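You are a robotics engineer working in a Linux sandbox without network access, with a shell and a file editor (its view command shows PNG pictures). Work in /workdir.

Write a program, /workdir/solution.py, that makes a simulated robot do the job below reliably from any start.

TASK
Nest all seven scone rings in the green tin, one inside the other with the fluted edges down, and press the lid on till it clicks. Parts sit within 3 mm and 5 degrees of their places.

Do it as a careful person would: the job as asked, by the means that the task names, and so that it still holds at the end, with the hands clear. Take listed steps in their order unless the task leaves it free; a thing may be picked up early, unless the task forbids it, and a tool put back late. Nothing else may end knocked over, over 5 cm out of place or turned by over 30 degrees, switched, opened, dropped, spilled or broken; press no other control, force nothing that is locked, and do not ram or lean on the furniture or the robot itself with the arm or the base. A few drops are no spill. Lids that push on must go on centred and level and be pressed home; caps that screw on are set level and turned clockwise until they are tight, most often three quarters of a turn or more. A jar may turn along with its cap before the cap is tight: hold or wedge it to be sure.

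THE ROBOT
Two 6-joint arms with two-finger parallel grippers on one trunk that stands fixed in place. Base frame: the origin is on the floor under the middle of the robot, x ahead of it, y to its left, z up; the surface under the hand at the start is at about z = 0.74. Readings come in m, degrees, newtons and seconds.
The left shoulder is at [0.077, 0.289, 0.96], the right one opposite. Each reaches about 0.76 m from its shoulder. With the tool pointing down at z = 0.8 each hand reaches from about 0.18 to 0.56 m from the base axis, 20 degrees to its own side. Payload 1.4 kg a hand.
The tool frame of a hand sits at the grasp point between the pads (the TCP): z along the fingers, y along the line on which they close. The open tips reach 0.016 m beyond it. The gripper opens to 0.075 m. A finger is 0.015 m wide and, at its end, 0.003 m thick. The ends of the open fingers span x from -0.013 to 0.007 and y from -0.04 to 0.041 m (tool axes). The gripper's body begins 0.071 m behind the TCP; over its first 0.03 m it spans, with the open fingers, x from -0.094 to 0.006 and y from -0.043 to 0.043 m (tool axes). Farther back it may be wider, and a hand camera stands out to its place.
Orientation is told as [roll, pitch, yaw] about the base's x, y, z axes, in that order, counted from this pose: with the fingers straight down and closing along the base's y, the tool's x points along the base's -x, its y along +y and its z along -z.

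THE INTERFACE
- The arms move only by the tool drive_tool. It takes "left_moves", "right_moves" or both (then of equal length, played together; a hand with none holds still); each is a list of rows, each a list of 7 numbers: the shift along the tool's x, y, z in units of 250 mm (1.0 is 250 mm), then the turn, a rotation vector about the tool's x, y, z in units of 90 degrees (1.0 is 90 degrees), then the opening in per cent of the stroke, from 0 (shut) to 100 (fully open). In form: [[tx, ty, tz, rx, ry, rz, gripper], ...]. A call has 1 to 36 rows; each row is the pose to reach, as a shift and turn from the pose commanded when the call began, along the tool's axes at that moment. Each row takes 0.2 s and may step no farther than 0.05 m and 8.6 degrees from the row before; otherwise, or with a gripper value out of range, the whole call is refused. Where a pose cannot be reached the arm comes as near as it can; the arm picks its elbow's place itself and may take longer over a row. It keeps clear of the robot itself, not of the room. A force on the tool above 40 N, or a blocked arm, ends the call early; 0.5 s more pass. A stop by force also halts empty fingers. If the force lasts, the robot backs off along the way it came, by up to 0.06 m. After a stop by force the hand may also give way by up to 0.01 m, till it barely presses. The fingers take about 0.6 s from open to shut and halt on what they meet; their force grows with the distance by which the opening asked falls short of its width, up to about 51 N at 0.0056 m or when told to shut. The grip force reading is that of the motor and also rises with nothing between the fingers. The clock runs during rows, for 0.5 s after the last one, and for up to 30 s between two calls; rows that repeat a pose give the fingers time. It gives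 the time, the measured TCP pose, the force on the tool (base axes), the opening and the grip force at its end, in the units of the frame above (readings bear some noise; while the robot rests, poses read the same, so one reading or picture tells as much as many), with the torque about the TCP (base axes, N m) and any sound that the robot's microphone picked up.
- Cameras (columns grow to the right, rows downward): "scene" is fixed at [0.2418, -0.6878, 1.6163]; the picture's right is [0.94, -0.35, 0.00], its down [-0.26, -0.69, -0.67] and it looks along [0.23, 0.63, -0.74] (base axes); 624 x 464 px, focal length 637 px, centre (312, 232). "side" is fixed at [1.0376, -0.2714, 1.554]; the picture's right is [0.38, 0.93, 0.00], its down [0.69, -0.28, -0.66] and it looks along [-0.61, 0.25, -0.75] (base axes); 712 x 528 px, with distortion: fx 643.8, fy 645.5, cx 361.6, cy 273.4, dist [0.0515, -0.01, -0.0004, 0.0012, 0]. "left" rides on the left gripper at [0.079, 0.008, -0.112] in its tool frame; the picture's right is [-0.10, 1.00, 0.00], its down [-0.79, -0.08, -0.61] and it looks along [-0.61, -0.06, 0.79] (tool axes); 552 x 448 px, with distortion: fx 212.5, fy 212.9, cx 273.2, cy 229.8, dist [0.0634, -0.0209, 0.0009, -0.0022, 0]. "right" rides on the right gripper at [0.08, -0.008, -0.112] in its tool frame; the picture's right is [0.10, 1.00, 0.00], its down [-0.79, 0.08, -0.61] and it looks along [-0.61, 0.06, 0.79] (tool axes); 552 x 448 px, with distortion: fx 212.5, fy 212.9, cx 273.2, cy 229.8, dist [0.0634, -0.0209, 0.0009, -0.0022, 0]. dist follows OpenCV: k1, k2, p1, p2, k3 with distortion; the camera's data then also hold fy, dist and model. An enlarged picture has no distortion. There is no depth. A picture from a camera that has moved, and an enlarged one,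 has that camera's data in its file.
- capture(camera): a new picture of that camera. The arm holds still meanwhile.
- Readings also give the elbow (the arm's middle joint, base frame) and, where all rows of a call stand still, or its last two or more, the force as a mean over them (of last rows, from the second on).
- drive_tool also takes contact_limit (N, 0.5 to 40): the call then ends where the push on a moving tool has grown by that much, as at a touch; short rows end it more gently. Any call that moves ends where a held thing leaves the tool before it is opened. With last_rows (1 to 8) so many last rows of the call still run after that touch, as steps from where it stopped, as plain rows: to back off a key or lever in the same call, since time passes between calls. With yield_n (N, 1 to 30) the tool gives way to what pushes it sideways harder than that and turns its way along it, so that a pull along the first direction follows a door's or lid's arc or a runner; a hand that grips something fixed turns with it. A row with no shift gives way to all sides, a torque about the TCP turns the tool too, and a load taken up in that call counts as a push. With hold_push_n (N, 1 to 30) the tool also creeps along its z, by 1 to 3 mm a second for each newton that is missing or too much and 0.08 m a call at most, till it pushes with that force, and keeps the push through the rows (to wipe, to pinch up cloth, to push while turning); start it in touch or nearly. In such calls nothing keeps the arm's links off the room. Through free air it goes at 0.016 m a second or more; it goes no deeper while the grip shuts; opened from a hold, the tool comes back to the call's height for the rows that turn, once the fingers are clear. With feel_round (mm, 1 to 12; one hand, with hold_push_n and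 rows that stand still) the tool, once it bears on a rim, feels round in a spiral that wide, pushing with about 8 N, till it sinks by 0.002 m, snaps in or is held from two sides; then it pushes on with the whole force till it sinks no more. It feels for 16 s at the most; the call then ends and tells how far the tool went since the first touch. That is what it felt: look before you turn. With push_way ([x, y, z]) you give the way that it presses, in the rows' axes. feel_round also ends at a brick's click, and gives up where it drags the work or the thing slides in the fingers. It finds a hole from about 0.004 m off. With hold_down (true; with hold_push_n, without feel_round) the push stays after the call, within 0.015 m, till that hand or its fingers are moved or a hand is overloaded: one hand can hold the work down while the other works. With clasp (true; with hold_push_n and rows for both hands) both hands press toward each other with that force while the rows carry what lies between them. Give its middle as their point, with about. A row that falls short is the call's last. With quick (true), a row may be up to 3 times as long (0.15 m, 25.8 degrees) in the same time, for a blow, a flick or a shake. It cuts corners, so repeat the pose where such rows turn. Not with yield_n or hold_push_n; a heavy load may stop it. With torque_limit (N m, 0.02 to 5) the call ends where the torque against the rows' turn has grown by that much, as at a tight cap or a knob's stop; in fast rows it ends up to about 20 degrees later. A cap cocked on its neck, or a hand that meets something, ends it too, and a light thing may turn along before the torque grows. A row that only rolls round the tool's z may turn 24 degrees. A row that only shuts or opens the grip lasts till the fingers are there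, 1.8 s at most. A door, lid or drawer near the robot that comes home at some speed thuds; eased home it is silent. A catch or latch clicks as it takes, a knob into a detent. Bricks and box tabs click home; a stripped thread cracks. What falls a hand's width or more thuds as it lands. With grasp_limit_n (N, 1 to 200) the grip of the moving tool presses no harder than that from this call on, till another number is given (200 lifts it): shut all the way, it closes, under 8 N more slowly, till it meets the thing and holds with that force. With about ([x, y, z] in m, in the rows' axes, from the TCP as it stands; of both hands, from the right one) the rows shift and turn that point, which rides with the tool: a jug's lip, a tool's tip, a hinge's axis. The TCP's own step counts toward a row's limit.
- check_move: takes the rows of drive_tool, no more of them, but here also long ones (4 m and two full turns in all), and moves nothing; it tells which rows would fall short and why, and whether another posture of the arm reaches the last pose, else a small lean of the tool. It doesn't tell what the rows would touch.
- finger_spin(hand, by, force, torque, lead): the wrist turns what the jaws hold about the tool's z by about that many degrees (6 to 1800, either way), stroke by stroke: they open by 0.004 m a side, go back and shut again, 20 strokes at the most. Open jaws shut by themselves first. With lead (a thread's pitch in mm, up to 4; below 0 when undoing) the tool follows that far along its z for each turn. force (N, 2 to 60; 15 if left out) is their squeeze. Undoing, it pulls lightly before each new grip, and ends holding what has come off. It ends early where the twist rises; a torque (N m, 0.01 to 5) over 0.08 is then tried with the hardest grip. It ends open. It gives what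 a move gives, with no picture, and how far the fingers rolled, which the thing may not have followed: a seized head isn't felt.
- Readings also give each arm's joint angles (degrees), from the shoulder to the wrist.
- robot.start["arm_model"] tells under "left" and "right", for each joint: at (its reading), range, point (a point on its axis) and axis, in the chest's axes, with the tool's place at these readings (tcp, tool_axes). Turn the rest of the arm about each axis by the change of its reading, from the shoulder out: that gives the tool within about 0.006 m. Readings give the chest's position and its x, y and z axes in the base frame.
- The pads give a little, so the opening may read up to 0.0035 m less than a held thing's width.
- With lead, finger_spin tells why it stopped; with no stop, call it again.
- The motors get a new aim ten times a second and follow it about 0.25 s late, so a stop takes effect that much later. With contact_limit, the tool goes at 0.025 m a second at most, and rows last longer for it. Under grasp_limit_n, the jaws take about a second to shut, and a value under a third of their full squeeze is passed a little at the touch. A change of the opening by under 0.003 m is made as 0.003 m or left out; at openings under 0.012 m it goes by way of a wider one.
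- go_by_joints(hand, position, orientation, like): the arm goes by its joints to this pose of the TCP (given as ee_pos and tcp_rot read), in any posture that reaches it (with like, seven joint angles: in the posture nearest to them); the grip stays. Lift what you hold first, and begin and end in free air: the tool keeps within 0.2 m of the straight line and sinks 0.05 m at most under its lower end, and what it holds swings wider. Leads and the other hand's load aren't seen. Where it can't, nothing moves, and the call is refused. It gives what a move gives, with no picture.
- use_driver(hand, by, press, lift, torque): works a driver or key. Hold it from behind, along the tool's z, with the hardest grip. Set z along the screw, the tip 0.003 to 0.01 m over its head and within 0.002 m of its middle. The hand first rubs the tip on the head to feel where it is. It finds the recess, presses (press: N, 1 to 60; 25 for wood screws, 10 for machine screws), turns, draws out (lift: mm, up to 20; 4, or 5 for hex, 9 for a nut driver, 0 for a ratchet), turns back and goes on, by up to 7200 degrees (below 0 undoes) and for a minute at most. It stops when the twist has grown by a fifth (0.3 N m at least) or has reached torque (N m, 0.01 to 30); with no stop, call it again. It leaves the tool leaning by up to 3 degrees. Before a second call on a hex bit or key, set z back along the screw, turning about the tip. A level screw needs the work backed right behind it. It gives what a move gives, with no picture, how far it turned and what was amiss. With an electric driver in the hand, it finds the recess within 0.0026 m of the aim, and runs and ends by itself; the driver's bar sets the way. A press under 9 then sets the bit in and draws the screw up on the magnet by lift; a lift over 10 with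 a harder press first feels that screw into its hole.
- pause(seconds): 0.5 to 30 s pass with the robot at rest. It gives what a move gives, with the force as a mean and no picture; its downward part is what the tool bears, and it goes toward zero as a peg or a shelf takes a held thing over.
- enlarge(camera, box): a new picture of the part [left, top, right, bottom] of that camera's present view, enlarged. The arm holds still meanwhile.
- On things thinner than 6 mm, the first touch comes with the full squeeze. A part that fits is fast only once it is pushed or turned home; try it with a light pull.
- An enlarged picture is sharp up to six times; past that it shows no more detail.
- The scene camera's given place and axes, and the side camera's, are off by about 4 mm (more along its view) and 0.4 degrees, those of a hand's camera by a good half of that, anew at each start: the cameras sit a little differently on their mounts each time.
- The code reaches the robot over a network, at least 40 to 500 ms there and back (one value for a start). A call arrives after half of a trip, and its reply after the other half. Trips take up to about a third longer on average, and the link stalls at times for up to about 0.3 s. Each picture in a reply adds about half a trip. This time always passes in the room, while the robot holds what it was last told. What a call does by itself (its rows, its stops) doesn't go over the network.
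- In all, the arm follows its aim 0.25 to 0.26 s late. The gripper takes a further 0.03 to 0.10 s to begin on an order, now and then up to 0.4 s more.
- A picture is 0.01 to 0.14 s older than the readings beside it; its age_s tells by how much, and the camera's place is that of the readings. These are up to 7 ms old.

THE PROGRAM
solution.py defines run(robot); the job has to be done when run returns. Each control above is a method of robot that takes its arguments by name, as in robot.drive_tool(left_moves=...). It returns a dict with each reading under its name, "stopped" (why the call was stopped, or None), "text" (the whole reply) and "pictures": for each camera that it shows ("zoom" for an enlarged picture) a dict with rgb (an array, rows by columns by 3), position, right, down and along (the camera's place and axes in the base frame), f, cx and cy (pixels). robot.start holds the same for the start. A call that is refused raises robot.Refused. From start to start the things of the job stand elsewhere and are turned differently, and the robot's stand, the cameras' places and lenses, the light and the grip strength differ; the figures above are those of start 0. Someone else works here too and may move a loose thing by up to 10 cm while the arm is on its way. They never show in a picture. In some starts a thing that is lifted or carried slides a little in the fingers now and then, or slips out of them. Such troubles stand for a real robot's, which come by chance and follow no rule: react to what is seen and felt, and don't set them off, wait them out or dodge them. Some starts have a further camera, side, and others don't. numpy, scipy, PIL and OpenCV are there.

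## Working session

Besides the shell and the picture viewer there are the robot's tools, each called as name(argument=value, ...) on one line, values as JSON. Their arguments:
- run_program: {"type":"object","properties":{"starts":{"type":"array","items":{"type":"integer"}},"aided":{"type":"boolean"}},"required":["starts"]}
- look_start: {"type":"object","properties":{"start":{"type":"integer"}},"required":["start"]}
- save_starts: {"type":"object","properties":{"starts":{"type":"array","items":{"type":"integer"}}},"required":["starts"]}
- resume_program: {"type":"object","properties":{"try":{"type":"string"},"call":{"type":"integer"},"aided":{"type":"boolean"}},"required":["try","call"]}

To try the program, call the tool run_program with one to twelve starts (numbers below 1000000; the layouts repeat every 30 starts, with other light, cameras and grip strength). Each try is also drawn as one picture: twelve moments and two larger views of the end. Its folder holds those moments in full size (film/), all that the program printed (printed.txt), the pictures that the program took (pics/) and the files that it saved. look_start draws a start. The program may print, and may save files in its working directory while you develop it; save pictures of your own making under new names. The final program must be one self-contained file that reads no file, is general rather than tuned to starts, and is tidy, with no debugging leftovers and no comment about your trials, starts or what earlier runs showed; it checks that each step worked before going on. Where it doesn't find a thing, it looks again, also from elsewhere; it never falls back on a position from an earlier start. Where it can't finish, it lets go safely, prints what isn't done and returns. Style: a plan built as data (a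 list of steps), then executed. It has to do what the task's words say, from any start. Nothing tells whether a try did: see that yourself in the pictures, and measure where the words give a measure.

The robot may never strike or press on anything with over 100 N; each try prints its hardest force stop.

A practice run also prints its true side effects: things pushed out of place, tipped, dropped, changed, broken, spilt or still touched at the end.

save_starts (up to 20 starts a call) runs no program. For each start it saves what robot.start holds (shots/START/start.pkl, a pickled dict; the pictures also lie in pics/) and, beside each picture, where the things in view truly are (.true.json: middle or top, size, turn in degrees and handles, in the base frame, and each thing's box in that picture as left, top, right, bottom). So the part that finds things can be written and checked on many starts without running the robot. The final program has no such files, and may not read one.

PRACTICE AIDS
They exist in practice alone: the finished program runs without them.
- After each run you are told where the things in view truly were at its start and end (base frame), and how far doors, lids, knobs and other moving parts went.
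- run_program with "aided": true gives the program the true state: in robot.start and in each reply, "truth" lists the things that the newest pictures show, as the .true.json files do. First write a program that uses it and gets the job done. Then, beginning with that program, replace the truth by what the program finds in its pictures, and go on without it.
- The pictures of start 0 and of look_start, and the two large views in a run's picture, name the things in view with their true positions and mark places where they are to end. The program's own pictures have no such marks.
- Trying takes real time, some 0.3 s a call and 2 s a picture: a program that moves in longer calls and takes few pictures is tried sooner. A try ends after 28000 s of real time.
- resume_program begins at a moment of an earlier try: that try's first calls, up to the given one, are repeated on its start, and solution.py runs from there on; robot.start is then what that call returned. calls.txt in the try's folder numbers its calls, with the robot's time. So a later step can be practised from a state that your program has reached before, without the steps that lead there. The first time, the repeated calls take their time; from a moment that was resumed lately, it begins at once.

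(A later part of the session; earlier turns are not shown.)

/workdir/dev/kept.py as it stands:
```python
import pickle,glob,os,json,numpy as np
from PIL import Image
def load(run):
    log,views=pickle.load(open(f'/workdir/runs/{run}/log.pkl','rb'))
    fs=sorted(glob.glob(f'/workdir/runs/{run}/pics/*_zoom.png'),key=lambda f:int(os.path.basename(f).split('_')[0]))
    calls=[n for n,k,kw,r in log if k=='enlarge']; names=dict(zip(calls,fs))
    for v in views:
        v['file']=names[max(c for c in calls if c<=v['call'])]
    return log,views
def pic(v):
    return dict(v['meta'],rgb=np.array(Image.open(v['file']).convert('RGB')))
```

```bash
cd /workdir; cat src/40_bench.py src/50_hands.py
```

```text
# ------------------------------------------------------------------------------------------------ finding the parts

FARTHEST = 0.8
TRAVEL_TIPS = TABLE + 0.09
LOOKOUT_Z = 0.93
WATCHING_DISTANCE = 0.19
SURE_HINT, FAINT_HINT = 0.38, 0.15

# Places for a hand that has no work: distance from its base, bearing toward the robot's middle, and height.
OUT_OF_THE_PICTURE = {"left": (0.22, 35 * DEG, 0.96), "right": (0.22, 35 * DEG, 0.96)}
OUT_OF_THE_WAY = {"left": (0.2, 0, 0.96), "right": (0.2, -30 * DEG, 0.96)}


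def facing(arm, distance, heading, place):
    """The high pose, so far from the arm's base on this heading, in which the hand's camera faces a place."""
    way = place - arm.base - (distance - 0.1) * toward(heading)
    lean = np.clip(np.arctan2(length(way), 0.27) - 20 * DEG, 0, 35 * DEG)
    return frame(np.r_[arm.base + distance * toward(heading), LOOKOUT_Z], tool_axes(bearing(way), -lean))


class Bench:
    """The arms, and what is known of the parts' places."""

    def __init__(self, robot):
        self.robot = robot
        self.arms = [Arm(robot, name) for name in ("left", "right")]
        self.tin = Part("the tin", "tin", 51 * MM, 40 * MM, (49.8 * MM, 39.8 * MM), 0.25)
        self.lid = Part("the lid", "lid", 55 * MM, 33 * MM, (54.5 * MM, 10.5 * MM), 0.22)
        self.rings = [scone_ring(diameter) for diameter in range(90, 20, -10)]
        self.standing = [self.tin, *self.rings, self.lid]
        self.hints = {part: [] for part in self.standing}
        self.bare = []
        self.calibrated, self.parked, self.lost, self.faint = set(), set(), set(), set()

    def known(self, besides=None):
        return [part for part in self.standing if part.place is not None and part is not besides]

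    def room(self, part, places):
        """The gap between the part, were it at these places, and its nearest neighbour."""
        gaps = [length(places - other.place) - other.radius - part.radius for other in self.known(part)]
        return np.min(gaps + [np.ones(places.shape[:-1])], axis=0)

    def free_spots(self, part):
        """Places with room for the part, where other parts have shown that there is bare table."""
        hull = cv2.convexHull(np.float32(self.bare))
        spots = np.array([spot for spot in itertools.product(np.arange(0.27, 0.75, 0.01), np.arange(-0.7, 0.7, 0.01))
                          if cv2.pointPolygonTest(hull, spot, True) > -0.02])
        return spots[self.room(part, spots) > 15 * MM]

    def nearest_arm(self, place):
        return min(self.arms, key=lambda arm: length(place - arm.base))

    def travel(self, arm, pose, opening=None):
        """Takes an empty hand to a pose, high over the parts."""
        def raised(low):
            rise, inward = UP * max(TRAVEL_TIPS - apply(low, FINGERTIP)[2], 0), np.r_[unit(arm.base - low[:2, 3]), 0]
            poses = [moved(low, rise + inward * nearer) for nearer in np.arange(0, 0.05, 0.01)]
            return next((high for high in poses if arm.reaches(high)), poses[0])

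        self.parked.discard(arm)
        if arm.tip_height < TRAVEL_TIPS - 0.02:
            arm.go(raised(arm.pose), pace=0.02)
        arm.go(raised(pose), pose, opening=opening)

    def park(self, arm, parks=OUT_OF_THE_WAY):
        distance, inward, z = parks[arm.name]
        self.travel(arm, arm.polar(distance, -arm.side * inward, z))
        if parks is OUT_OF_THE_WAY:
            self.parked.add(arm)

    def park_both(self, parks=OUT_OF_THE_WAY):
        for arm in sorted(self.arms, key=lambda arm: arm.side * arm.pose[1, 3]):
            if not (arm in self.parked and parks is OUT_OF_THE_WAY):
                self.park(arm, parks)

    def use(self, arm):
        """Clears the way for this arm, and calibrates it before its first work."""
        for other in set(self.arms) - self.parked - {arm}:
            self.park(other)
        if arm not in self.calibrated:
            self.calibrate(arm)

    def note_hints(self, view, parts, middle, half):
        """Adds the places where a view suggests these parts; a place that two views suggest gains."""
        for kind in ("ring", "tin", "lid"):
            group = [part for part in parts if part.kind == kind]
            if not group:
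                continue
            plane = frame(np.r_[middle, TABLE + group[0].rim[1]])
            for part, circles in zip(group, view.circles(kind, [part.rim[0] for part in group], plane, half, MM, 4)):
                old = self.hints[part]
                new = [(score, centre[:2]) for score, centre in circles
                       if score > FAINT_HINT and length(centre[:2] - self.nearest_arm(centre[:2]).base) < FARTHEST]
                both = [(max(a, b) + min(a, b) / 3, (p + q) / 2) for a, p in old for b, q in new if length(p - q) < 0.025]
                self.hints[part] = distinct(old + new + both, 0.025)

    def survey(self, parts, parks):
        """Looks for these parts with the fixed cameras."""
        self.park_both(parks)
        self.hints.update({part: [] for part in parts})
        for camera in sorted(set(self.robot.start["pictures"]) - {arm.name for arm in self.arms}):
            self.note_hints(View(mosaic(self.robot, camera, 3)), parts, [0.5, 0.1], 0.6)

    def look_over(self):
        for parks in (OUT_OF_THE_PICTURE, OUT_OF_THE_WAY):
            missing = [part for part in self.standing if part.place is None]
            self.survey(missing, parks)
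            for part in missing:
                if part is not self.lid and self.hints[part] and self.hints[part][0][0] > SURE_HINT:
                    part.place = self.hints[part].pop(0)[1]
            if len(self.known()) >= 4:
                return
        raise Trouble("the fixed cameras show too few of the parts")

    def lookout(self, arm, place, twist=0.0):
        """A high pose with a clear view of a place. The arm swings out no farther than parts are known to lie."""
        bearings = [bearing(spot - arm.base) for spot in self.bare + [part.place for part in self.known()]] + [0]
        heading = np.clip(bearing(place - arm.base), min(bearings), max(bearings))
        for distance in np.linspace(np.clip(length(place - arm.base) - 0.07, 0.24, 0.5), 0.24, 6):
            pose = facing(arm, distance, heading, place) @ frame([0, 0, 0], turn(UP * twist))
            if arm.reaches(pose):
                break
        return pose

    def post(self, arm, place):
        """Sets an idle hand to watch a place from aside, clear of a hand that works there. Tells whether it could."""
        distance = np.clip(length(place - arm.base) - WATCHING_DISTANCE - 0.02, NEAREST, 0.45)
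        for heading in np.linspace(bearing(place - arm.base), 0, 6):
            pose = facing(arm, distance, heading, place)
            if length(pose[:2, 3] - place) > WATCHING_DISTANCE and arm.reaches(pose):
                self.travel(arm, pose, 0)
                return True
        return False

    def glance(self, arm, part, place, twist=0.0):
        """Looks at a place from above. Returns where the part stands there, or None; what is seen tunes the arm."""
        self.travel(arm, self.lookout(arm, place, twist), STROKE)
        foot = np.r_[place, TABLE]
        rows = arm.sensitivity(foot)
        doubts = np.sqrt(np.diag(rows @ arm.doubt @ rows.T))
        reach = 25 * MM + 1.5 * doubts[:2].max()
        view = arm.inspect(part.bounds(frame(foot), reach))
        seen = sight(view, part, frame(foot), reach, min(8 * MM + 2 * doubts[2], 20 * MM), 3 * DEG)
        if seen.support < part.enough_support or abs(seen.point[2] - TABLE) > 10 * MM + 2 * doubts[2]:
            return None
        tilt = 0.4 * DEG + 0.02 * DEG / part.radius
        sideways = 5 * MM if length(seen.point[:2] - place) < 12 * MM + 3 * doubts[:2].max() else 1.0
        return arm.learn(sharpen(view, part, seen.pose, 3 * DEG), foot, [sideways, sideways, 3 * MM, tilt, tilt])[:2]

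    def calibrate(self, arm):
        """Finds where the hand's camera sits, and the joints' offsets from how it sees the parts."""
        parts = sorted(self.known(self.lid), key=lambda part: length(part.place - arm.base))[:6]
        errors, twists = [], np.array([20, 0, -20]) * DEG
        for twist in twists:
            self.travel(arm, self.lookout(arm, parts[0].place, twist), STROKE)
            errors.append(arm.mount_error())
        arm.mount = frame(np.median(errors, axis=0)) @ arm.mount
        sightings = 0
        for _, part, twist in zip(range(9), itertools.cycle(parts), itertools.cycle(twists[::-1])):
            sightings += self.glance(arm, part, part.place, twist) is not None
            if sightings == 4:
                return self.calibrated.add(arm)
        raise Trouble(f"the {arm.name} hand's camera does not show the parts where they should be")

    def scan(self, part, place):
        """Looks for a part all round a place with a hand's camera."""
        arm = self.nearest_arm(place)
        self.use(arm)
        self.travel(arm, self.lookout(arm, place), 0)
        self.hints[part] = []
        self.note_hints(arm.inspect(), [part], place, 0.3)

    def guesses(self, part):
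        """Places where a part may be, from ever more thorough looks."""
        def hinted():
            hints, self.hints[part] = self.hints[part], []
            return [place for score, place in hints if score > SURE_HINT or self.room(part, place) > -5 * MM][:2]

        last = part.place
        if last is not None:
            yield last
            self.scan(part, last)
        yield from hinted()
        for parks in (OUT_OF_THE_WAY, OUT_OF_THE_PICTURE):
            self.survey([part], parks)
            yield from hinted()
        for _, place in distinct([(other.radius, other.place) for other in self.known(part)] + [(0, spot) for spot in self.bare], 0.12):
            self.scan(part, place)
            yield from hinted()

    def find(self, part):
        """Makes sure of a part's place. What was thought to stand there counts as lost, unless it is a lookalike."""
        for guess in self.guesses(part):
            arm = self.nearest_arm(guess)
            self.use(arm)
            place = self.glance(arm, part, guess)
            if place is None:
                continue
            gaps = {other: length(place - other.place) for other in self.known(part)}
            if all(max(gap, abs(other.radius - part.radius)) > 12 * MM for other, gap in gaps.items()):
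                part.place = place
                self.lost |= {other for other, gap in gaps.items() if gap < other.radius + part.radius - 5 * MM}
                self.lost.discard(part)
                return self.bare.append(place)
        if part not in self.faint:
            self.faint.add(part)
            part.enough_support *= 0.8
        raise Trouble(f"{part.name} is nowhere to be seen")

    def find_all(self):
        unknown = [part for part in self.standing if part.place is None]
        for part in sorted(self.known(), key=lambda part: part.place[1]) + unknown:
            self.find(part)
        for arm in set(self.arms) - self.calibrated:
            self.use(arm)

    def find_lost(self):
        for part in self.standing:
            if part in self.lost:
                self.find(part)

    def follow(self, arm, part, twist=0.0):
        """Where a standing part's foot is, each time from a new picture."""
        foot, reach, rise = np.r_[part.place, TABLE], 22 * MM, 12 * MM
        while True:
            view = arm.inspect(part.bounds(frame(foot), reach))
            seen = sight(view, part, arm.upright(foot, twist), reach, rise)
            if seen.support < part.enough_support:
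                raise Trouble(f"{part.name} is no longer where it was")
            foot, reach, rise = sharpen(view, part, seen.pose, 0.8 * DEG)[:3, 3], 10 * MM, 4 * MM
            part.place = foot[:2]
            yield foot
# --------------------------------------------------------------------------------------------- handling the parts

CARRY = 58 * MM
WIDEST_ACROSS = 62 * MM
LEANS = np.arange(0, 52, 2) * DEG
LEAST_LEAN = {"ring": 12 * DEG, "tin": 12 * DEG, "lid": 20 * DEG}
TWISTS = np.arange(-80, 100, 20) * DEG
PLINTH_FRONT, CRAMPED = 0.17, 0.225
HOOK_DEPTH, HOOK_RADIUS = 12 * MM, 24 * MM


class Grasp:
    """One way to take a part: a lid by its knob, a narrow ring across, anything wider by its wall on the given side.

    `hold` is the part's pose in the tool's frame.
    """

    def __init__(self, arm, part, lean, side, deep=False):
        self.arm, self.part, self.lean = arm, part, lean
        self.unseen, self.depth_doubt = 0, 2 * MM
        self.by_wall = by_wall = part.kind != "lid" and 2 * part.radius > WIDEST_ACROSS
        if part.kind == "lid":
            self.width, self.opening, waist, tips = KNOB_WIDTH, 45 * MM, 26 * MM, 16 * MM
        else:
            self.width = 2 * RIM if by_wall else 2 * part.radius
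            self.opening = self.width + (14 if by_wall else 12) * MM
            waist, tips = part.rim[1], part.height - (12 if deep else 8 if by_wall else 7) * MM
        axes = tool_axes(0, -lean)
        front, back = (finger_corners(0, 1, FINGER_HEIGHTS[:2])[corners] @ axes.T for corners in ([0, 4], [0, 2, 6]))
        middle = np.mean([np.interp(front[0, 2] + waist - tips, edge[:, 2], edge[:, 0]) for edge in (front, back)])
        self.hold = self.meant = inverse(frame([-middle, side * part.rim[0] * by_wall, tips - front[0, 2]], axes))

    @property
    def pose(self):
        return self.arm.pose @ self.hold

    @property
    def middle(self):
        """The part's middle in the tool's frame."""
        return apply(self.hold, UP * self.part.height / 2)

    @property
    def grip_height(self):
        """How far over the part's foot the lowest fingertip is."""
        return apply(inverse(self.hold), FINGERTIP)[2]

    def tool(self, foot, twist=0.0):
        """The tool's pose that has the part upright at this point."""
        return self.arm.upright(foot, twist) @ inverse(self.hold)

    def closed_on_it(self):
        """Whether the opening fits the part. A ring's wall is so thin that only a picture tells it from nothing."""
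        return self.width - 4.5 * MM < self.arm.gap < self.width + 2 * MM and "held thing left" not in str(self.arm.reply["stopped"])

    def track(self, view):
        """Measures anew how the part hangs in the fingers, and masks it in the view.

        Its distance from the camera is hard to see, so that may soon change only along with a shift in the picture.
        """
        part, body, enough = self.part, view.tool @ self.hold, self.part.enough_support
        seen = refine(view, part, body, 2 * MM, 2 * DEG)
        if seen.support < enough:
            seen = sight(view, part, body, 10 * MM, 6 * MM, 4 * DEG)
        self.unseen = self.unseen + 1 if seen.support < 0.8 * enough else 0
        if not self.unseen:
            change = difference(sharpen(view, part, seen.pose, 2 * DEG) @ frame(part.hub), body @ frame(part.hub))
            ray = unit(apply(body, part.hub) - view.pose[:3, 3])
            depth, shift = change[:3] @ ray, length(np.cross(change[:3], ray))
            allowed, self.depth_doubt = self.depth_doubt + 1.5 * shift, self.depth_doubt / 2
            change[:3] += ray * (np.clip(depth, -allowed, allowed) - depth)
            slid = shift > 1.5 * MM or length(change[3:]) > 4 * DEG
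            self.hold = inverse(view.tool) @ part.displaced(body, change if slid else change / 2)
            if not self.by_wall:
                axis = self.hold[:3, 2]
                self.hold = moved(self.hold, [0, -self.hold[1, 3], 0], np.cross(axis, axis * [1, 0, 1]))
        drift = difference(self.hold @ frame(part.hub), self.meant @ frame(part.hub))
        if not self.closed_on_it() or self.unseen > 3 or length(drift[:3]) > 9 * MM or length(drift[3:]) > 12 * DEG:
            raise Trouble(f"{part.name} has slipped")
        part.hide(view, view.tool @ self.hold)


def close_in(arm, goals, stages, point=FINGERTIP):
    """Steers down onto ever newly measured goals, through (height over it, sideways tolerance) stages in mm."""
    goal = next(goals)
    for height, tolerance in np.array(stages) * MM:
        held_up = 0.0
        for leniency in np.linspace(1, 2.2, 7):
            arm.steer(moved(arm.pose, -UP * held_up) if held_up else moved(goal, UP * height), point)
            goal = next(goals)
            miss = apply(arm.pose, point) - apply(goal, point) - UP * height
            if held_up and miss[2] > 3.5 * MM:
                raise Trouble(f"something is in the {arm.name} hand's way")
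            held_up = miss[2] * (miss[2] > 3.5 * MM)
            if not held_up and length(miss[:2]) < tolerance * leniency and abs(miss[2]) < (tolerance + MM) * leniency:
                break
        else:
            raise Trouble(f"the {arm.name} hand does not settle where it should")
    return goal


class Hands(Bench):
    """Picks parts up, puts them down and draws them nearer."""

    def __init__(self, robot):
        super().__init__(robot)
        self.held, self.failed_twists = None, []
        self.ranges = np.array([self.range(lean) for lean in LEANS])

    def range(self, lean):
        """How far from its base an arm can work with this lean."""
        arm, near, far = self.arms[0], 0.35, FARTHEST
        while far - near > 2 * MM:
            middle = (near + far) / 2
            fits = all(arm.reaches(arm.polar(middle, 0, TABLE + z, lean)) for z in (0.035, 0.11))
            near, far = (middle, far) if fits else (near, middle)
        return near - 3 * MM

    def least_lean(self, arm, *places):
        """The least lean with which the arm gets to all these places; a right angle if there is none."""
        distance = np.max(np.broadcast_arrays(*[length(place - arm.base) for place in places]), axis=0)
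        return np.r_[LEANS, 90 * DEG][np.searchsorted(self.ranges, distance)]

    def lean(self, arm, part, *places):
        return np.maximum(self.least_lean(arm, *places), LEAST_LEAN[part.kind])

    def approach(self, arm, part, lean, deep):
        """The grasp and the twist with the best view and the most room, of those that keep clear of the robot itself."""
        foot = np.r_[part.place, TABLE]

        def merit(choice):
            tool = choice[0].tool(foot, choice[1])
            fingers = apply(tool, np.outer([-1, 1], [0, choice[0].opening / 2, 0]))[:, :2]
            camera = (tool @ arm.mount)[:3, 3]
            headroom = max(self.room(part, camera[:2]) + part.radius, 0) + camera[2] - TABLE - 80 * MM
            room = min(self.room(part, fingers).min() + part.radius, headroom)
            return (arm.reaches(tool) and arm.reaches(moved(tool, UP * 0.07)), camera[0] > PLINTH_FRONT,
                    min(room, 16 * MM) - (abs(choice[1]) / (20 * DEG) + 3 * self.failed_twists.count(choice[1])) * MM)

        grasps = [Grasp(arm, part, lean, side, deep) for side in (arm.side, -arm.side)]
        choices = sorted(itertools.product(grasps[:1 + grasps[0].by_wall], TWISTS), key=merit, reverse=True)
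        for grasp, twist in choices:
            if arm.can_go(*(grasp.tool(foot + [-5 * MM, 0, z], twist) for z in (0.06, -5 * MM)), opening=grasp.opening):
                return grasp, twist
        return choices[0]

    def pick(self, arm, part, lean, deep=False):
        self.use(arm)
        grasp, twist = self.approach(arm, part, lean, deep)
        depth = (part.height - grasp.grip_height) / MM
        self.lost.add(part)
        self.failed_twists.append(twist)
        goals = (grasp.tool(foot, twist) for foot in self.follow(arm, part, twist))
        goal = grasp.tool(np.r_[part.place, TABLE], twist)
        if (goal @ arm.mount)[0, 3] < PLINTH_FRONT:
            # The robot's plinth will hide the part from close by.
            self.travel(arm, self.lookout(arm, part.place), grasp.opening)
            goal = next(itertools.islice(goals, 1, None))
            goals = itertools.repeat(goal)
        self.travel(arm, moved(goal, UP * (depth + 40) * MM), grasp.opening)
        goal = close_in(arm, goals, [(depth + 22, 6), (depth + 6, 2), (3, 3), (0, 1.5)])
        hold = inverse(arm.pose) @ goal @ grasp.hold
        grasp.hold, self.held = moved(hold, [0, grasp.hold[1, 3] - hold[1, 3], 0]), grasp
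        arm.grip(0)
        if not grasp.closed_on_it():
            raise Trouble(f"the fingers missed {part.name}")
        self.failed_twists.clear()
        arm.lift(CARRY)
        grasp.track(arm.inspect(part.bounds(grasp.pose)))
        return grasp

    def carry(self, grasp, place, height=CARRY):
        if grasp.pose[2, 3] < TABLE + CARRY - 8 * MM:
            grasp.arm.lift(TABLE + CARRY - grasp.pose[2, 3])
        grasp.arm.go(grasp.tool(np.r_[place, TABLE + height]), pace=0.03)

    def let_go(self, grasp, wider):
        """Opens the fingers by so much and lifts them clear."""
        grasp.arm.grip(grasp.arm.gap + wider)
        self.held = None
        grasp.arm.lift(grasp.part.height - grasp.grip_height + 22 * MM)

    def put_down(self, grasp, place):
        self.carry(grasp, place)
        grasp.part.place = place
        for height in (20 * MM, 4 * MM, -6 * MM):
            grasp.arm.steer(grasp.tool(np.r_[place, TABLE + height]), grasp.middle)
        self.let_go(grasp, 10 * MM)
        self.lost.discard(grasp.part)

    def best_spot(self, arm, part, most_lean, cost):
        """Of the free spots that the arm reaches, the one with the least cost(spots); roomy and near ones go first."""
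        spots = self.free_spots(part)
        spots = spots[(self.least_lean(arm, spots) <= most_lean) & (length(spots - arm.base) > 0.33)]
        if not len(spots):
            raise Trouble(f"there is no room to put {part.name} down")
        bother = length(spots - part.place) / 0.2 - np.minimum(self.room(part, spots), 0.04) / (12 * MM)
        return spots[np.argmin(cost(spots) + bother)]

    def shift(self, part, cost):
        """Moves a part to the free spot with the least cost(spots)."""
        arm = self.nearest_arm(part.place)
        steady = part.kind != "lid" and part.radius > part.height
        if self.lean(arm, part, part.place) > (40 * DEG if steady else LEANS[-1]):
            self.pull(arm, part)
        cramped = part.place[0] < CRAMPED
        spot = self.best_spot(arm, part, 0 if cramped else max(self.lean(arm, part, part.place), 30 * DEG), cost)
        self.put_down(self.pick(arm, part, 0 if cramped else self.lean(arm, part, part.place, spot), deep=True), spot)

    def pull(self, arm, part):
        """Hooks the shut fingers into a part that is too far off to be picked up, and draws it nearer."""
        self.use(arm)
        ways = -toward(bearing(part.place - arm.base) + np.array([0, -12, 12, -24, 24, -36, 36]) * DEG).T
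        pulls = ways * ((length(part.place - arm.base) - 0.6) / (ways @ ways[0]))[:, None]
        paths = part.place + np.linspace(0.2, 1, 9)[:, None, None] * pulls
        pull = pulls[np.minimum(self.room(part, paths).min(0), 12 * MM).argmax()]
        inset = unit(pull) * max(part.radius - HOOK_RADIUS, 0)

        def hook(foot, lean):
            tip = arm.stance(foot + np.r_[inset, part.height - HOOK_DEPTH], lean)
            return tip @ frame(-UP * TIP_Z, turn(UP * arm.side * 90 * DEG))

        leans = [lean for margin in (25 * MM, 15 * MM, 5 * MM) for lean in np.arange(30, 56, 2) * DEG
                 if all(arm.reaches(hook(np.r_[part.place - margin * ways[0], TABLE + z], lean)) for z in (0, 0.07))]
        if not leans or part.kind == "lid":
            raise Trouble(f"{part.name} is out of reach")
        self.lost.add(part)
        self.travel(arm, hook(np.r_[part.place, TABLE + 50 * MM], leans[0]), 0)
        goal = close_in(arm, (hook(foot, leans[0]) for foot in self.follow(arm, part)), [(34, 6), (20, 3)])
        for share in np.linspace(0, 1, 2 + int(length(pull) / 0.025)):
            arm.steer(moved(goal, np.r_[share * pull, 0]))
        arm.lift(40 * MM)
        part.place = part.place + pull
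        self.find(part)
```

```bash
cd /workdir; cat src/60_job.py src/90_run.py; cat dev/x_spy.py; cat mk.sh; ls dev runs
```

```text
# -------------------------------------------------------------------------------------------------------- the job

MOST_LEAN_AT_TIN = 24 * DEG
EASY_REACH = 0.28, 0.45
LONG_REACH = 0.5
TIP_CLEARANCE = 4.5 * MM
CENTRED = np.array([1.3, 1.6, 2.0]) * MM
IN_PLACE = 3 * MM
PRESSES = range(0, 45, 5)


class Job(Hands):
    """Fills the tin and shuts it. `nested` has each ring in the tin with its offset from the middle."""

    def __init__(self, robot):
        super().__init__(robot)
        self.nested = {}

    def awkwardness(self, places):
        """For a tin at these places: the stopovers that the parts would need, and how cramped or stretched the arms are."""
        reaches = [length(places - arm.base) for arm in self.arms]
        strains = [np.abs(own - np.clip(own, *EASY_REACH)) / 0.04 + np.clip((0.4 - other) / 0.1, 0, 0.5)
                   for own, other in (reaches, reaches[::-1])]
        return sum(np.min([strain + (self.lean(arm, part, part.place) > MOST_LEAN_AT_TIN)
                           for arm, strain in zip(self.arms, strains)], axis=0) for part in self.known(self.tin))

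    def place_tin(self):
        """Moves the tin if the work is much easier elsewhere."""
        self.find_lost()
        for _ in range(2):
            spots = self.free_spots(self.tin)
            if not len(spots) or self.awkwardness(self.tin.place) < self.awkwardness(spots).min() + 3:
                return
            self.shift(self.tin, self.awkwardness)
            self.find(self.tin)

    def fetch(self, part):
        """Picks a part up with a hand that works well at the tin, after a stopover if need be."""
        self.find_lost()
        arms = sorted(self.arms, key=lambda arm: length(self.tin.place - arm.base))
        arms = arms[:1 + (length(self.tin.place - arms[1].base) < LONG_REACH)]

        def leans(places):
            return np.array([self.lean(arm, part, places, self.tin.place) for arm in arms])

        for _ in range(3):
            choice = leans(part.place).argmin()
            lean = leans(part.place)[choice]
            if lean <= min(max(MOST_LEAN_AT_TIN, leans(self.tin.place).min()), LEANS[-1]) and part.place[0] >= CRAMPED:
                return self.pick(arms[choice], part, lean)
            self.shift(part, lambda spots: leans(spots).min(0) / (4 * DEG))
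        raise Trouble(f"no hand can take {part.name} to the tin")

    def view_tin(self, view, last, newcomer=None):
        """A sighting of the tin with the rings in it, near the last one if there was one."""
        if last:
            seen = refine(view, self.tin, frame(last.point), 3 * MM, windows=(4, 2.5, 1.5, 1))
        else:
            seen = sight(view, self.tin, frame(np.r_[self.tin.place, TABLE]), 22 * MM, 12 * MM)
        inside = {ring: (offset, 0.5 * MM) for ring, offset in self.nested.items()}
        return refine(view, self.tin, seen.pose, 2 * MM, inside={**inside, **(newcomer or {})}, windows=(2, 1.5, 1, 0.7))

    def cross_check(self, watcher, grasp, eye, own, last):
        """Corrects the hold along its own camera's line of sight by a look from the side; returns that look's sighting."""
        part, tin = grasp.part, self.tin
        view = watcher.inspect(np.vstack([tin.bounds(own.pose, 18 * MM), part.bounds(grasp.pose, 18 * MM)]))
        last = last or self.view_tin(view, None)
        view.cover_gripper(moved(grasp.arm.pose, last.point - own.point), grasp.arm.gap)
        held = refine(view, part, moved(grasp.pose, last.point - own.point), 2 * MM, 0.5 * DEG, windows=(3, 2, 1.5, 1, 0.7))
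        part.hide(view, held.pose)
        side = self.view_tin(view, last)
        hubs = apply(grasp.pose, part.hub), apply(held.pose, part.hub)
        rays = unit(np.array([hubs[0] - eye, view.pose[:3, 3] - hubs[1]]))
        conflict = hubs[1] - apply(side.pose, tin.hub) - hubs[0] + apply(own.pose, tin.hub)
        shares = np.linalg.lstsq(rays.T, conflict, rcond=None)[0]
        clear = all(seen.support > 0.7 * each.enough_support for each, seen in ((part, held), (tin, side)))
        if clear and length(conflict - shares @ rays) < 1.5 * MM and abs(shares[0]) < 4 * MM:
            grasp.hold = inverse(grasp.arm.pose) @ moved(grasp.pose, shares[0] * rays[0])
        return side if clear else None

    def watch(self, grasp):
        """Where the tin's foot is, each time from new pictures, which also show how the part hangs in the fingers."""
        arm, tin, own, side = grasp.arm, self.tin, None, None
        watcher = self.arms[arm is self.arms[0]]
        posted = self.post(watcher, tin.place)
        while True:
            around = tin.bounds(own.pose, 6 * MM) if own else tin.bounds(frame(np.r_[tin.place, TABLE]), 20 * MM)
            view = arm.inspect(np.vstack([around, grasp.part.bounds(grasp.pose, 4 * MM)]))
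            grasp.track(view)
            own = self.view_tin(view, own)
            if own.support < tin.enough_support:
                self.lost.add(tin)
                raise Trouble("the tin is no longer where it was")
            tin.place = own.point[:2]
            if posted:
                side = self.cross_check(watcher, grasp, view.pose[:3, 3], own, side)
            yield own.point

    def hover(self, opening):
        """Brings the nearer hand over the tin, and returns its arm."""
        arm = self.nearest_arm(self.tin.place)
        self.use(arm)
        self.travel(arm, arm.stance(np.r_[self.tin.place, TRAVEL_TIPS], self.lean(arm, self.tin, self.tin.place)), opening)
        return arm

    def seated(self, arm, ring):
        """Looks into the tin. If the ring stands on the floor there, notes it as nested and returns the tin's sighting."""
        view = arm.inspect(self.tin.bounds(frame(np.r_[self.tin.place, TABLE]), 15 * MM))
        seen = self.view_tin(view, None, {ring: (self.nested.get(ring, np.zeros(2)), 2 * MM)})
        if seen.support < self.tin.enough_support or seen.inside[ring][1] < 0.35:
            return None
        self.standing = [part for part in self.standing if part is not ring]
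        self.nested = {each: offset for each, (offset, _) in seen.inside.items()}
        return seen

    def nest(self, ring):
        if ring in self.lost and self.seated(self.hover(STROKE), ring):
            return
        grasp = self.fetch(ring)
        self.carry(grasp, self.tin.place)
        outer = next(reversed(self.nested), None)
        mouth = TIN_FLOOR + outer.height if outer else self.tin.height

        def goal(foot):
            """In line with the opening until the ring has entered it, then with the tin's middle."""
            middle = 0.7 * self.nested.get(outer, np.zeros(2)) * (grasp.pose[2, 3] > foot[2] + mouth - 2 * MM)
            return grasp.tool(foot + np.r_[middle, mouth + TIP_CLEARANCE - grasp.grip_height])

        entry = (grasp.grip_height - TIP_CLEARANCE) / MM
        stages = [(entry + 11, 3), (entry + 4, 1), (entry - 6, 2), (6, 1.5), (0, 0.8)]
        close_in(grasp.arm, map(goal, self.watch(grasp)), stages, grasp.middle)
        self.let_go(grasp, 6 * MM)
        if not self.seated(grasp.arm, ring):
            raise Trouble(f"{ring.name} is not seated in the tin")

    def nudge(self, ring):
        """Dips the shut fingers into the innermost ring and pushes it toward the tin's middle, looking after each step."""
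        def foot():
            seen = self.seated(arm, ring)
            if not seen:
                raise Trouble(f"{ring.name} does not show clearly in the tin")
            return seen.point + np.r_[self.nested[ring], TIN_FLOOR]

        arm, way = self.hover(0), np.r_[-unit(self.nested[ring]), 0]
        lean, depth = self.lean(arm, ring, self.tin.place), min(0.4 * ring.radius, HOOK_DEPTH)
        start = way * max(ring.radius - depth / 2 - 13 * MM, 0) + UP * (ring.height - depth)
        goals = (arm.stance(foot() + start, lean) @ frame(-TIP_MIDDLE) for _ in itertools.count())
        goal = close_in(arm, goals, [(depth / MM + 20, 5), (depth / MM + 8, 1.2), (0, 2)], TIP_MIDDLE)
        for _ in range(10):
            to_go = -self.nested[ring] @ way[:2]
            if to_go < 0.8 * MM:
                break
            ahead = (apply(arm.pose, TIP_MIDDLE) - apply(goal, TIP_MIDDLE)) @ way
            arm.steer(moved(goal, way * (ahead + to_go)), TIP_MIDDLE)
            foot()
        arm.lift(depth + 22 * MM)
        foot()

    def centre(self, ring):
        for near_enough in CENTRED:
            if length(self.nested[ring]) > near_enough:
                self.nudge(ring)
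        if length(self.nested[ring]) > IN_PLACE:
            raise Trouble(f"{ring.name} stays {length(self.nested[ring]) / MM:.1f} mm off the middle")

    def shut(self):
        grasp = self.fetch(self.lid)
        arm = grasp.arm
        self.carry(grasp, self.tin.place, CARRY + 25 * MM)
        goals = (grasp.tool(foot + UP * self.tin.height) for foot in self.watch(grasp))
        goal = close_in(arm, goals, [(25, 4), (11, 2), (4, 0.7)], grasp.middle)
        home = moved(goal, UP * (LID_SHUT - self.tin.height))
        for push in PRESSES:
            arm.steer(home, grasp.middle, push)
            if "snap" in str(arm.reply.get("heard")):
                break
        else:
            raise Trouble("the lid did not click")
        arm.steer(home, grasp.middle)
        self.let_go(grasp, 16 * MM)
        shut = home @ grasp.hold
        seen = sight(arm.inspect(self.lid.bounds(shut)), self.lid, shut, 8 * MM, tilt=3 * DEG)
        if seen.support < 0.8 * self.lid.enough_support or length(seen.point - shut[:3, 3]) > 9 * MM:
            raise Trouble("the lid has not stayed on the tin")

    def back_off(self):
        """After trouble: stands what may still be in the hand on a free spot, away from where it was taken."""
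        def too_near(spots):
            return 100 * (length(spots - grasp.part.place) < 2 * grasp.part.radius + 0.04)

        grasp, self.held = self.held, None
        if grasp and grasp.closed_on_it():
            self.use(grasp.arm)
            self.put_down(grasp, self.best_spot(grasp.arm, grasp.part, max(grasp.lean, MOST_LEAN_AT_TIN), too_near))
            self.lost.add(grasp.part)
        elif grasp:
            self.lost.update(self.standing)
            self.let_go(grasp, 10 * MM)
# ------------------------------------------------------------------------------------------------------- the plan

@dataclass
class Step:
    """One step of the plan. The job goes on after a failed step only if that is not vital."""
    name: str
    action: callable
    arguments: tuple = ()
    attempts: int = 6
    vital: bool = True


def make_plan(job):
    plan = [Step("look over the table", job.look_over, attempts=2),
            Step("make sure of each part's place", job.find_all, attempts=2),
            Step("stand the tin within easy reach", job.place_tin, vital=False)]
    for ring in job.rings:
        plan += [Step(f"nest {ring.name}", job.nest, (ring,)),
                 Step(f"centre {ring.name}", job.centre, (ring,), attempts=2, vital=False)]
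    return plan + [Step("press the lid on", job.shut), Step("take the hands clear", job.park_both)]


def succeeds(job, step):
    try:
        step.action(*step.arguments)
        return True
    except (Trouble, job.robot.Refused) as trouble:
        print(f"Could not {step.name}: {trouble}.")
        return False


def carry_out(job, step):
    for _ in range(step.attempts):
        if succeeds(job, step):
            return True
        succeeds(job, Step("back off", job.back_off))
    return False


def run(robot):
    job = Job(robot)
    plan, undone = make_plan(job), []
    for index, step in enumerate(plan):
        if not carry_out(job, step):
            undone += plan[index:] if step.vital else [step]
            if step.vital:
                carry_out(job, plan[-1])
                break
    print("Not done: " + "; ".join(step.name for step in undone) + "." if undone
          else "All seven rings are nested in the tin and the lid has clicked on.")


# ---- dev wrapper
import pickle,sys,time,traceback
np.set_printoptions(precision=1,suppress=True,linewidth=200)
def things(truth):
    th={}
    for t in truth or []:
        if 'scone ring' in t['name']: th[int(round(max(t['size'][:2])*100))*10]=t
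        elif t['name']=='green ring tin': th['tin']=t
        elif t['name']=='green tin lid': th['lid']=t
    return th
class Spy:
    def __init__(s,robot): s._r=robot; s.start=robot.start; s.Refused=robot.Refused; s.n=0; s.pics=0; s.truth=things(robot.start.get('truth')); s.log=[]; s.lines=[]; s.views=[]; s.steers=[]
    def __getattr__(s,k):
        f=getattr(s._r,k)
        def g(**kw):
            r=f(**kw); s.n+=1; s.pics+=len(r.get('pictures',{}))
            if r.get('pictures'): s.truth.update(things(r.get('truth')))
            for p in r.get('pictures',{}).values(): p['n']=s.pics
            s.log.append((s.n,k,kw,{**{a:b for a,b in r.items() if a not in('pictures',)},'pictures':{c:{a:b for a,b in p.items() if a!='rgb'} for c,p in r.get('pictures',{}).items()}}))
            return r
        return g
SPY=[None]
def say(*a): SPY[0].lines.append('%3d '%SPY[0].n+' '.join(str(x) for x in a))
key=lambda p: p.kind if p.kind!='ring' else round(p.radius*2000)
def true(p):
    t=SPY[0].truth.get(key(p)); return np.array(t['centre']) if t else np.full(3,np.nan)
def wrap(cls,name,after):
    f=getattr(cls,name)
    def g(*a,**k):
        r=f(*a,**k); after(r,*a,**k); return r
    setattr(cls,name,g)
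def keep(view,**kw): SPY[0].views.append(dict(call=SPY[0].n,pic=view.picture.get('n'),meta={k:v for k,v in view.picture.items() if k!='rgb'},pose=view.pose,tool=view.tool,truth=dict(SPY[0].truth),**kw))
_sight=sight
def sight(view,part,guess,*a,**k):
    s=_sight(view,part,guess,*a,**k); who=sys._getframe(1).f_code.co_name
    say('  sight',who,key(part),'sup %.2f'%s.support,'d',(s.point-guess[:3,3])*1000,'z %.1f'%((s.point[2]-TABLE)*1000),'tilt',s.pose[:2,2]/DEG,'vs true',(s.point-true(part))[:2]*1000)
    keep(view,tag=who,k=key(part),guess=guess,found=s.pose,args=a); return s
def _seated(ok,job,arm,ring):
    say('seated' if sys._getframe(2).f_code.co_name=='nest' else '  nudged',key(ring),bool(ok),' '.join('%d:%s/%s'%(key(r),f*1000,(true(r)-true(job.tin))[:2]*1000) for r,f in job.nested.items()))
wrap(Job,'seated',_seated)
_view_tin=Job.view_tin
def view_tin(job,view,last,newcomer=None):
    s=_view_tin(job,view,last,newcomer); who=sys._getframe(1).f_code.co_name; job.last_tin=s
    keep(view,tag='tin',who=who,k='tin',found=s.pose,sup=s.support,inside={key(r):v for r,v in s.inside.items()})
    g=job.held
    if g and who=='watch':
        Z=g.arm.upright(s.point)[:3,:3]; h=g.pose; c=apply(h,UP*g.part.height/2)-apply(s.pose,UP*.02); t=true(g.part)-true(job.tin)
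        say('  tin sup %.2f z %.1f'%(s.support,(s.point[2]-TABLE)*1000),'mid',(apply(h,UP*g.part.height/2)-s.point-UP*g.part.height/2)@Z*1000,'err',(c-t)@Z*1000,'tilt',h[:3,2]@Z[:,:2]/DEG,SPY[0].truth.get(key(g.part),{}).get('tilt'),'F',g.arm.force)
        SPY[0].views[-1].update(hold=g.hold,held=key(g.part),Z=Z,err=(c-t)@Z*1000,mid=c@Z*1000)
    elif newcomer: say('  tin sup %.2f'%s.support,' '.join('%d(%.2f)'%(key(r),u) for r,(f,u) in s.inside.items()))
    return s
Job.view_tin=view_tin
_cross=Job.cross_check
def cross_check(job,watcher,g,eye,own,last):
    before=g.pose; r=_cross(job,watcher,g,eye,own,last); Z=g.arm.upright(own.point)[:3,:3]
    c=apply(g.pose,UP*g.part.height/2)-apply(own.pose,UP*.02); t=true(g.part)-true(job.tin)
    say('    cross',watcher.name,'tin %.2f'%job.last_tin.support,'held %.2f'%SPY[0].refined,'by',(g.pose-before)[:3,3]@Z*1000,'err',(c-t)@Z*1000)
    SPY[0].views[-1].update(held=key(g.part),hold=g.hold,Z=Z,err=(c-t)@Z*1000,mid=c@Z*1000,by=(g.pose-before)[:3,3]@Z*1000,own=own.pose,body=before,hand=g.arm.pose,handgap=g.arm.gap,eye=eye,side_held=SPY[0].refined_pose)
    return r
Job.cross_check=cross_check
_refine=refine
def refine(view,part,*a,**k):
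    s=_refine(view,part,*a,**k)
    if part.kind!='tin' or sys._getframe(1).f_code.co_name=='track': SPY[0].refined=s.support; SPY[0].refined_pose=s.pose
    return s
_track=Grasp.track
def track(g,view):
    h=g.hold
    try: _track(g,view)
    finally:
        d=difference(g.hold@frame(g.part.hub),h@frame(g.part.hub)); m=difference(g.hold@frame(g.part.hub),g.meant@frame(g.part.hub))
        if g.unseen or length(d[:3])>.002 or length(d[3:])>2*DEG or sys.exc_info()[0]: say('  TRACK',key(g.part),'sup %.2f'%SPY[0].refined,'unseen',g.unseen,'change',d[:3]*1000,d[3:]/DEG,'drift',m[:3]*1000,m[3:]/DEG,'gap %.1f'%(g.arm.gap*1000))
        keep(view,tag='track',k=key(g.part),found=view.tool@g.hold,guess=view.tool@h)
Grasp.track=track
_steer=Arm.steer
def steer(arm,goal,point=FINGERTIP,push=0.0):
    q=arm.joints; want=apply(goal,point)-apply(arm.pose,point); _steer(arm,goal,point,push); Z=arm.upright(goal[:3,3])[:3,:3]
    e=np.linalg.solve(arm.chain(arm.joints)[1],difference(arm.aim,arm.reading)); miss=(apply(arm.pose,point)-apply(goal,point))@Z*1000
    SPY[0].steers.append(dict(call=SPY[0].n,arm=arm.name,q=arm.joints,dq=arm.joints-q,e=e,want=want@Z*1000,miss=miss,push=push,held=JOB[0].held and key(JOB[0].held.part),r=length(goal[:2,3]-arm.base),who=sys._getframe(1).f_code.co_name))
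    if push: say('  press',push,'miss',miss,difference(arm.pose,goal)[3:]@Z/DEG,'F',arm.force@Z,arm.reply.get('heard'))
Arm.steer=steer
JOB=[None]
wrap(Job,'nudge',lambda r,job,ring: say('NUDGED',key(ring),job.nested[ring]*1000,(true(ring)-true(job.tin))[:2]*1000))
wrap(Job,'__init__',lambda r,job,robot: JOB.__setitem__(0,job))
wrap(Hands,'pull',lambda r,b,arm,part: say('pulled',key(part),part.place*1000))
wrap(Bench,'post',lambda r,b,arm,place: say('post',arm.name,r,arm.pose[:3,3]*1000,'tin',place*1000))
wrap(Arm,'learn',lambda r,arm,*a: say('  learn',arm.name,arm.offsets/DEG))
wrap(Bench,'calibrate',lambda r,b,arm: say('calibrated',arm.name,(arm.mount@inverse(arm.given_mount))[:3,3]*1000))
wrap(Hands,'pick',lambda g,b,arm,part,lean,deep=False: say('picked',key(part),arm.name,'lean %.0f gap %.1f grip_height %.1f'%(lean/DEG,arm.gap*1000,g.grip_height*1000),'tilt',(arm.pose@g.hold)[:2,2]/DEG))
wrap(Hands,'put_down',lambda r,b,g,place: say('put down',key(g.part),place*1000))
wrap(Arm,'inspect',lambda v,arm,points=None: keep(v,tag='inspect',who=sys._getframe(2).f_code.co_name,gap=arm.gap))
_run=run; _print=print
def print(*a): say('!!',*a); _print(SPY[0].n,str(a[0])[:110])
def run(robot):
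    SPY[0]=robot=Spy(robot)
    try: _run(robot)
    except Exception as e: say('CRASH',traceback.format_exc()); _print('CRASH',repr(e)[:100])
    finally:
        pickle.dump((robot.log,robot.views),open('log.pkl','wb')); pickle.dump(robot.steers,open('steers.pkl','wb')); open('trace.txt','w').write('\n'.join(robot.lines)+'\n')
#!/bin/sh
# mk.sh [extra files]: builds solution.py from src (plus dev wrappers)
cd /workdir && cat src/*.py "$@" | python -c "
import sys,re
s=sys.stdin.read()
s=re.sub(r'\n+(# -{10,})',r'\n\n\n\1',s)
open('solution.py','w').write(s.rstrip()+'\n')" && python -m py_compile solution.py && rm -rf __pycache__
dev:
a1.py
a2.py
a3.py
a4.py
a5.py
a6.py
base.py
c1.py
c2.py
c3.py
c4.py
c5.py
c6.py
c7.py
c8.py
c9.py
crop.py
drift.py
e1.py
e2.py
e3.py
e4.py
e5.py
e6.py
e7.py
e8.py
e9.py
end.py
errs.py
fine.py
g1.py
g2.py
g3.py
h1.py
h2.py
joints.py
kept.py
land.py
lib.py
old_arm.py
old_calibration.py
old_survey.py
picks.py
plot.py
show.py
slack.py
slack2.py
slips.py
truth.py
vis0.py
x_check.py
x_common.py
x_fric.py
x_fric2.py
x_off.py
x_spy.py
x_steer.py

runs:
003_start12
004_start15
005_start11
005_start15
006_start15
007_start15
008_start28
009_start28
010_start1
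010_start15
010_start2
010_start28
011_start1
011_start15
011_start2
011_start28
012_start1
012_start28
012_start5
012_start7
013_start28
013_start5
014_start2
014_start28
014_start5
014_start9
015_start30
015_start34
016_start30
016_start31
016_start33
016_start34
016_start36
016_start38
016_start40
016_start42
016_start45
016_start49
017_start30
017_start41
017_start58
018_start58
019_start60
019_start62
019_start63
019_start65
019_start66
019_start67
019_start69
019_start70
019_start71
019_start73
019_start74
019_start77
020_start60
020_start73
020_start74
021_start60
021_start73
021_start74
022_start74
023_start60
023_start67
023_start70
023_start73
023_start74
023_start77
024_start64
024_start65
024_start68
024_start69
025_start68
025_start72
025_start79
025_start80
025_start88
025_start93
025_start94
025_start96
026_start107
026_start65
026_start68
026_start72
026_start76
026_start78
026_start80
026_start81
026_start82
026_start83
026_start84
026_start94
027_start72
028_start100
028_start101
028_start102
028_start103
028_start114
028_start124
028_start87
028_start90
028_start91
028_start92
028_start97
028_start99
029_start104
029_start105
029_start115
029_start116
029_start119
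029_start123
029_start126
029_start128
029_start136
029_start137
029_start138
029_start141
030_start115
031_start109
031_start110
031_start112
031_start113
031_start118
031_start125
031_start128
031_start132
031_start145
031_start154
031_start156
031_start158
```

```bash
cd /workdir; ls runs/031_start128; cat dev/lib.py dev/show.py dev/crop.py dev/slips.py dev/end.py; grep -n -E '!!|picked|put down|pulled|seated|NUDGED' runs/031_start128/trace.txt | cut -c1-200
```

```text
calls.txt
film
film.png
log.pkl
pics
printed.txt
solution.py
steers.pkl
trace.txt
import glob,sys,pickle,json,os
for f in sorted(glob.glob('/workdir/src/[1-8]*.py')): exec(compile(open(f).read(),f,'exec'))
np.set_printoptions(precision=1,suppress=True,linewidth=200)
sys.path.insert(0,'/workdir/dev')
from truth import layout
class Stub:
    class Refused(Exception): pass
    def __init__(s,i): s.start=pickle.load(open(f'/workdir/shots/{i}/start.pkl','rb'))
def others(i):
    th={}
    for f in glob.glob(f'/workdir/shots/{i}/pics/*.true.json'):
        for t in json.load(open(f))['things']:
            if 'scone ring' not in t['name'] and 'green' not in t['name']: th[t['name']]=t
    return th
"""show.py run out cols width  tag:call ...  draws kept views with the fit"""
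exec(open('/workdir/dev/lib.py').read())
from kept import *
def part_of(k):
    if k=='tin': return Part("the tin", "tin", 51 * MM, 40 * MM, (49.8 * MM, 39.8 * MM),.25)
    if k=='lid': return Part("the lid", "lid", 55 * MM, 33 * MM, (54.5 * MM, 10.5 * MM),.22)
    return scone_ring(k)
def draw(v,w):
    V=View(pic(v),v['pose'],v['tool']); im=V.picture['rgb'][...,::-1].copy()
    if 'found' in v:
        p=part_of(v['k'])
        for kind,pts in p.edges(apply(inverse(v['found']),V.pose[:3,3])):
            for x in V.project(apply(v['found'],pts))[::2]: cv2.circle(im,tuple(x.round().astype(int).tolist()),1,(0,0,255),-1)
    im=cv2.resize(im,(w,w*448//552),interpolation=cv2.INTER_AREA); cv2.putText(im,'%s %d %s'%(v['run'],v['call'],v.get('k','')),(4,14),0,.5,(0,255,255),1)
    return im
if __name__=='__main__':
    out,cols,w=sys.argv[1],int(sys.argv[2]),int(sys.argv[3]); ims=[]
    for a in sys.argv[4:]:
        run,calls=a.split(':'); log,views=load(run)
        for c in calls.split(','):
            v=[v for v in views if v['call']<=int(c)][-1]; v['run']=run[-2:]; ims.append(draw(v,w))
    ims+=[ims[0]*0]*(-len(ims)%cols)
    cv2.imwrite(out,np.vstack([np.hstack(ims[i:i+cols]) for i in range(0,len(ims),cols)]))
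"""crop.py out cols run:calls  crops round the tin's middle"""
exec(open('/workdir/dev/lib.py').read())
from kept import *
out,cols=sys.argv[1],int(sys.argv[2]); ims=[]
for a in sys.argv[3:]:
    run,calls=a.split(':'); log,views=load(run)
    for c in calls.split(','):
        v=[v for v in views if v['call']<=int(c) and v['tag']=='tin'][-1]; V=View(pic(v),v['pose'],v['tool']); im=V.picture['rgb'][...,::-1].copy()
        g=apply(v['tool'],finger_corners(0,1,[0,.007])); 
        for x in V.project(g): cv2.circle(im,tuple(x.round().astype(int).tolist()),2,(0,0,255),-1)
        m=V.project(apply(v['found'],np.array([[0,0,.036]])))[0]; h=.034*V.picture['f']/V.depth(v['found'][:3,3])
        im=cv2.warpAffine(im,np.float32([[150/h,0,150-m[0]*150/h],[0,150/h,150-m[1]*150/h]]),(300,300)); cv2.putText(im,run[-2:]+' '+c,(4,14),0,.5,(0,255,255),1); ims.append(im)
ims+=[ims[0]*0]*(-len(ims)%cols)
cv2.imwrite(out,np.vstack([np.hstack(ims[i:i+cols]) for i in range(0,len(ims),cols)]))
import pickle,glob,sys,numpy as np
np.set_printoptions(suppress=True,linewidth=200)
for f in sorted(sum([glob.glob(f'runs/{a}*/log.pkl') for a in sys.argv[1].split(',')],[])):
    log,views=pickle.load(open(f,'rb')); t0=None; k0=0
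    for n,k,kw,r in log:
        if k=='drive_tool':
            h=list(kw)[0].split('_')[0]
            if r.get('stopped') and 'held' in str(r['stopped']): print(f[5:-8],n,'grip no',k0,'t since close',round(r['clock']-t0,1),'rows',len(kw[h+'_moves']),'moved',np.round(np.array(r[h+'_ee_pos'])-p0,3),r['stopped'][:18],'gap',g0)
            rows=np.array(kw[h+'_moves'])
            if len(rows)==2 and rows[-1,6]==0 and not rows[:,:6].round(6).any(): t0=r['clock']; p0=np.array(r[h+'_ee_pos']); k0+=1; g0=r[h+'_finger_gap']
"""end.py run-prefix: final state from the last truths + troubles"""
import sys,glob,pickle,numpy as np,re
for run in sorted(sum([glob.glob(f'/workdir/runs/{a}*') for a in sys.argv[1].split(',')],[])):
    T=open(run+'/trace.txt').read().split('\n')
    print(run.split('/')[-1],[re.sub('Could not |the | mm ring','',l)[:90] for l in T if '!!' in l and 'All seven' not in l])
42: 83 picked tin left lean 20 gap 3.4 grip_height 27.8 tilt [1.3 0.4]
43: 89 put down tin [510. 300.]
51:108 pulled 90 [652.6  92.9]
57:122 picked 90 left lean 38 gap 1.0 grip_height 19.6 tilt [ 0.7 -0.4]
58:128 put down 90 [440. 160.]
64:143 picked 90 left lean 12 gap 0.7 grip_height 23.9 tilt [0.3 0.3]
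86:171 seated 90 True 90:[-1.1  2.1]/[-1.  2.]
123:196 NUDGED 90 [ 0.6 -0. ] [1. 0.]
129:211 picked 80 left lean 12 gap 1.7 grip_height 24.0 tilt [-0.1  0.4]
155:245 seated 80 True 90:[ 0.6 -0.1]/[1. 0.] 80:[ 0.8 -0.1]/[1. 0.]
161:261 picked 70 left lean 28 gap 1.9 grip_height 19.4 tilt [0.9 0.1]
162:267 put down 70 [460. 180.]
164:271 !! Could not nest the 70 mm ring: the 70 mm ring is no longer where it was.
167:273 seated 70 False 90:[ 0.6 -0.1]/[1. 0.] 80:[ 0.8 -0.1]/[1. 0.]
170:357 !! Could not nest the 70 mm ring: the 70 mm ring is nowhere to be seen.
173:359 seated 70 False 90:[ 0.6 -0.1]/[1. 0.] 80:[ 0.8 -0.1]/[1. 0.]
177:445 !! Could not nest the 70 mm ring: the 70 mm ring is nowhere to be seen.
180:447 seated 70 False 90:[ 0.6 -0.1]/[1. 0.] 80:[ 0.8 -0.1]/[1. 0.]
186:537 !! Could not nest the 70 mm ring: the 70 mm ring is nowhere to be seen.
189:539 seated 70 False 90:[ 0.6 -0.1]/[1. 0.] 80:[ 0.8 -0.1]/[1. 0.]
193:625 !! Could not nest the 70 mm ring: the 70 mm ring is nowhere to be seen.
196:627 seated 70 False 90:[ 0.6 -0.1]/[1. 0.] 80:[ 0.8 -0.1]/[1. 0.]
200:713 !! Could not nest the 70 mm ring: the 70 mm ring is nowhere to be seen.
201:714 !! Not done: nest the 70 mm ring; centre the 70 mm ring; nest the 60 mm ring; centre the 60 mm ring; nest the 50 mm ring; centre the 50 mm ring; nest the 40 mm ring; centre the 40 mm ring; nes
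```

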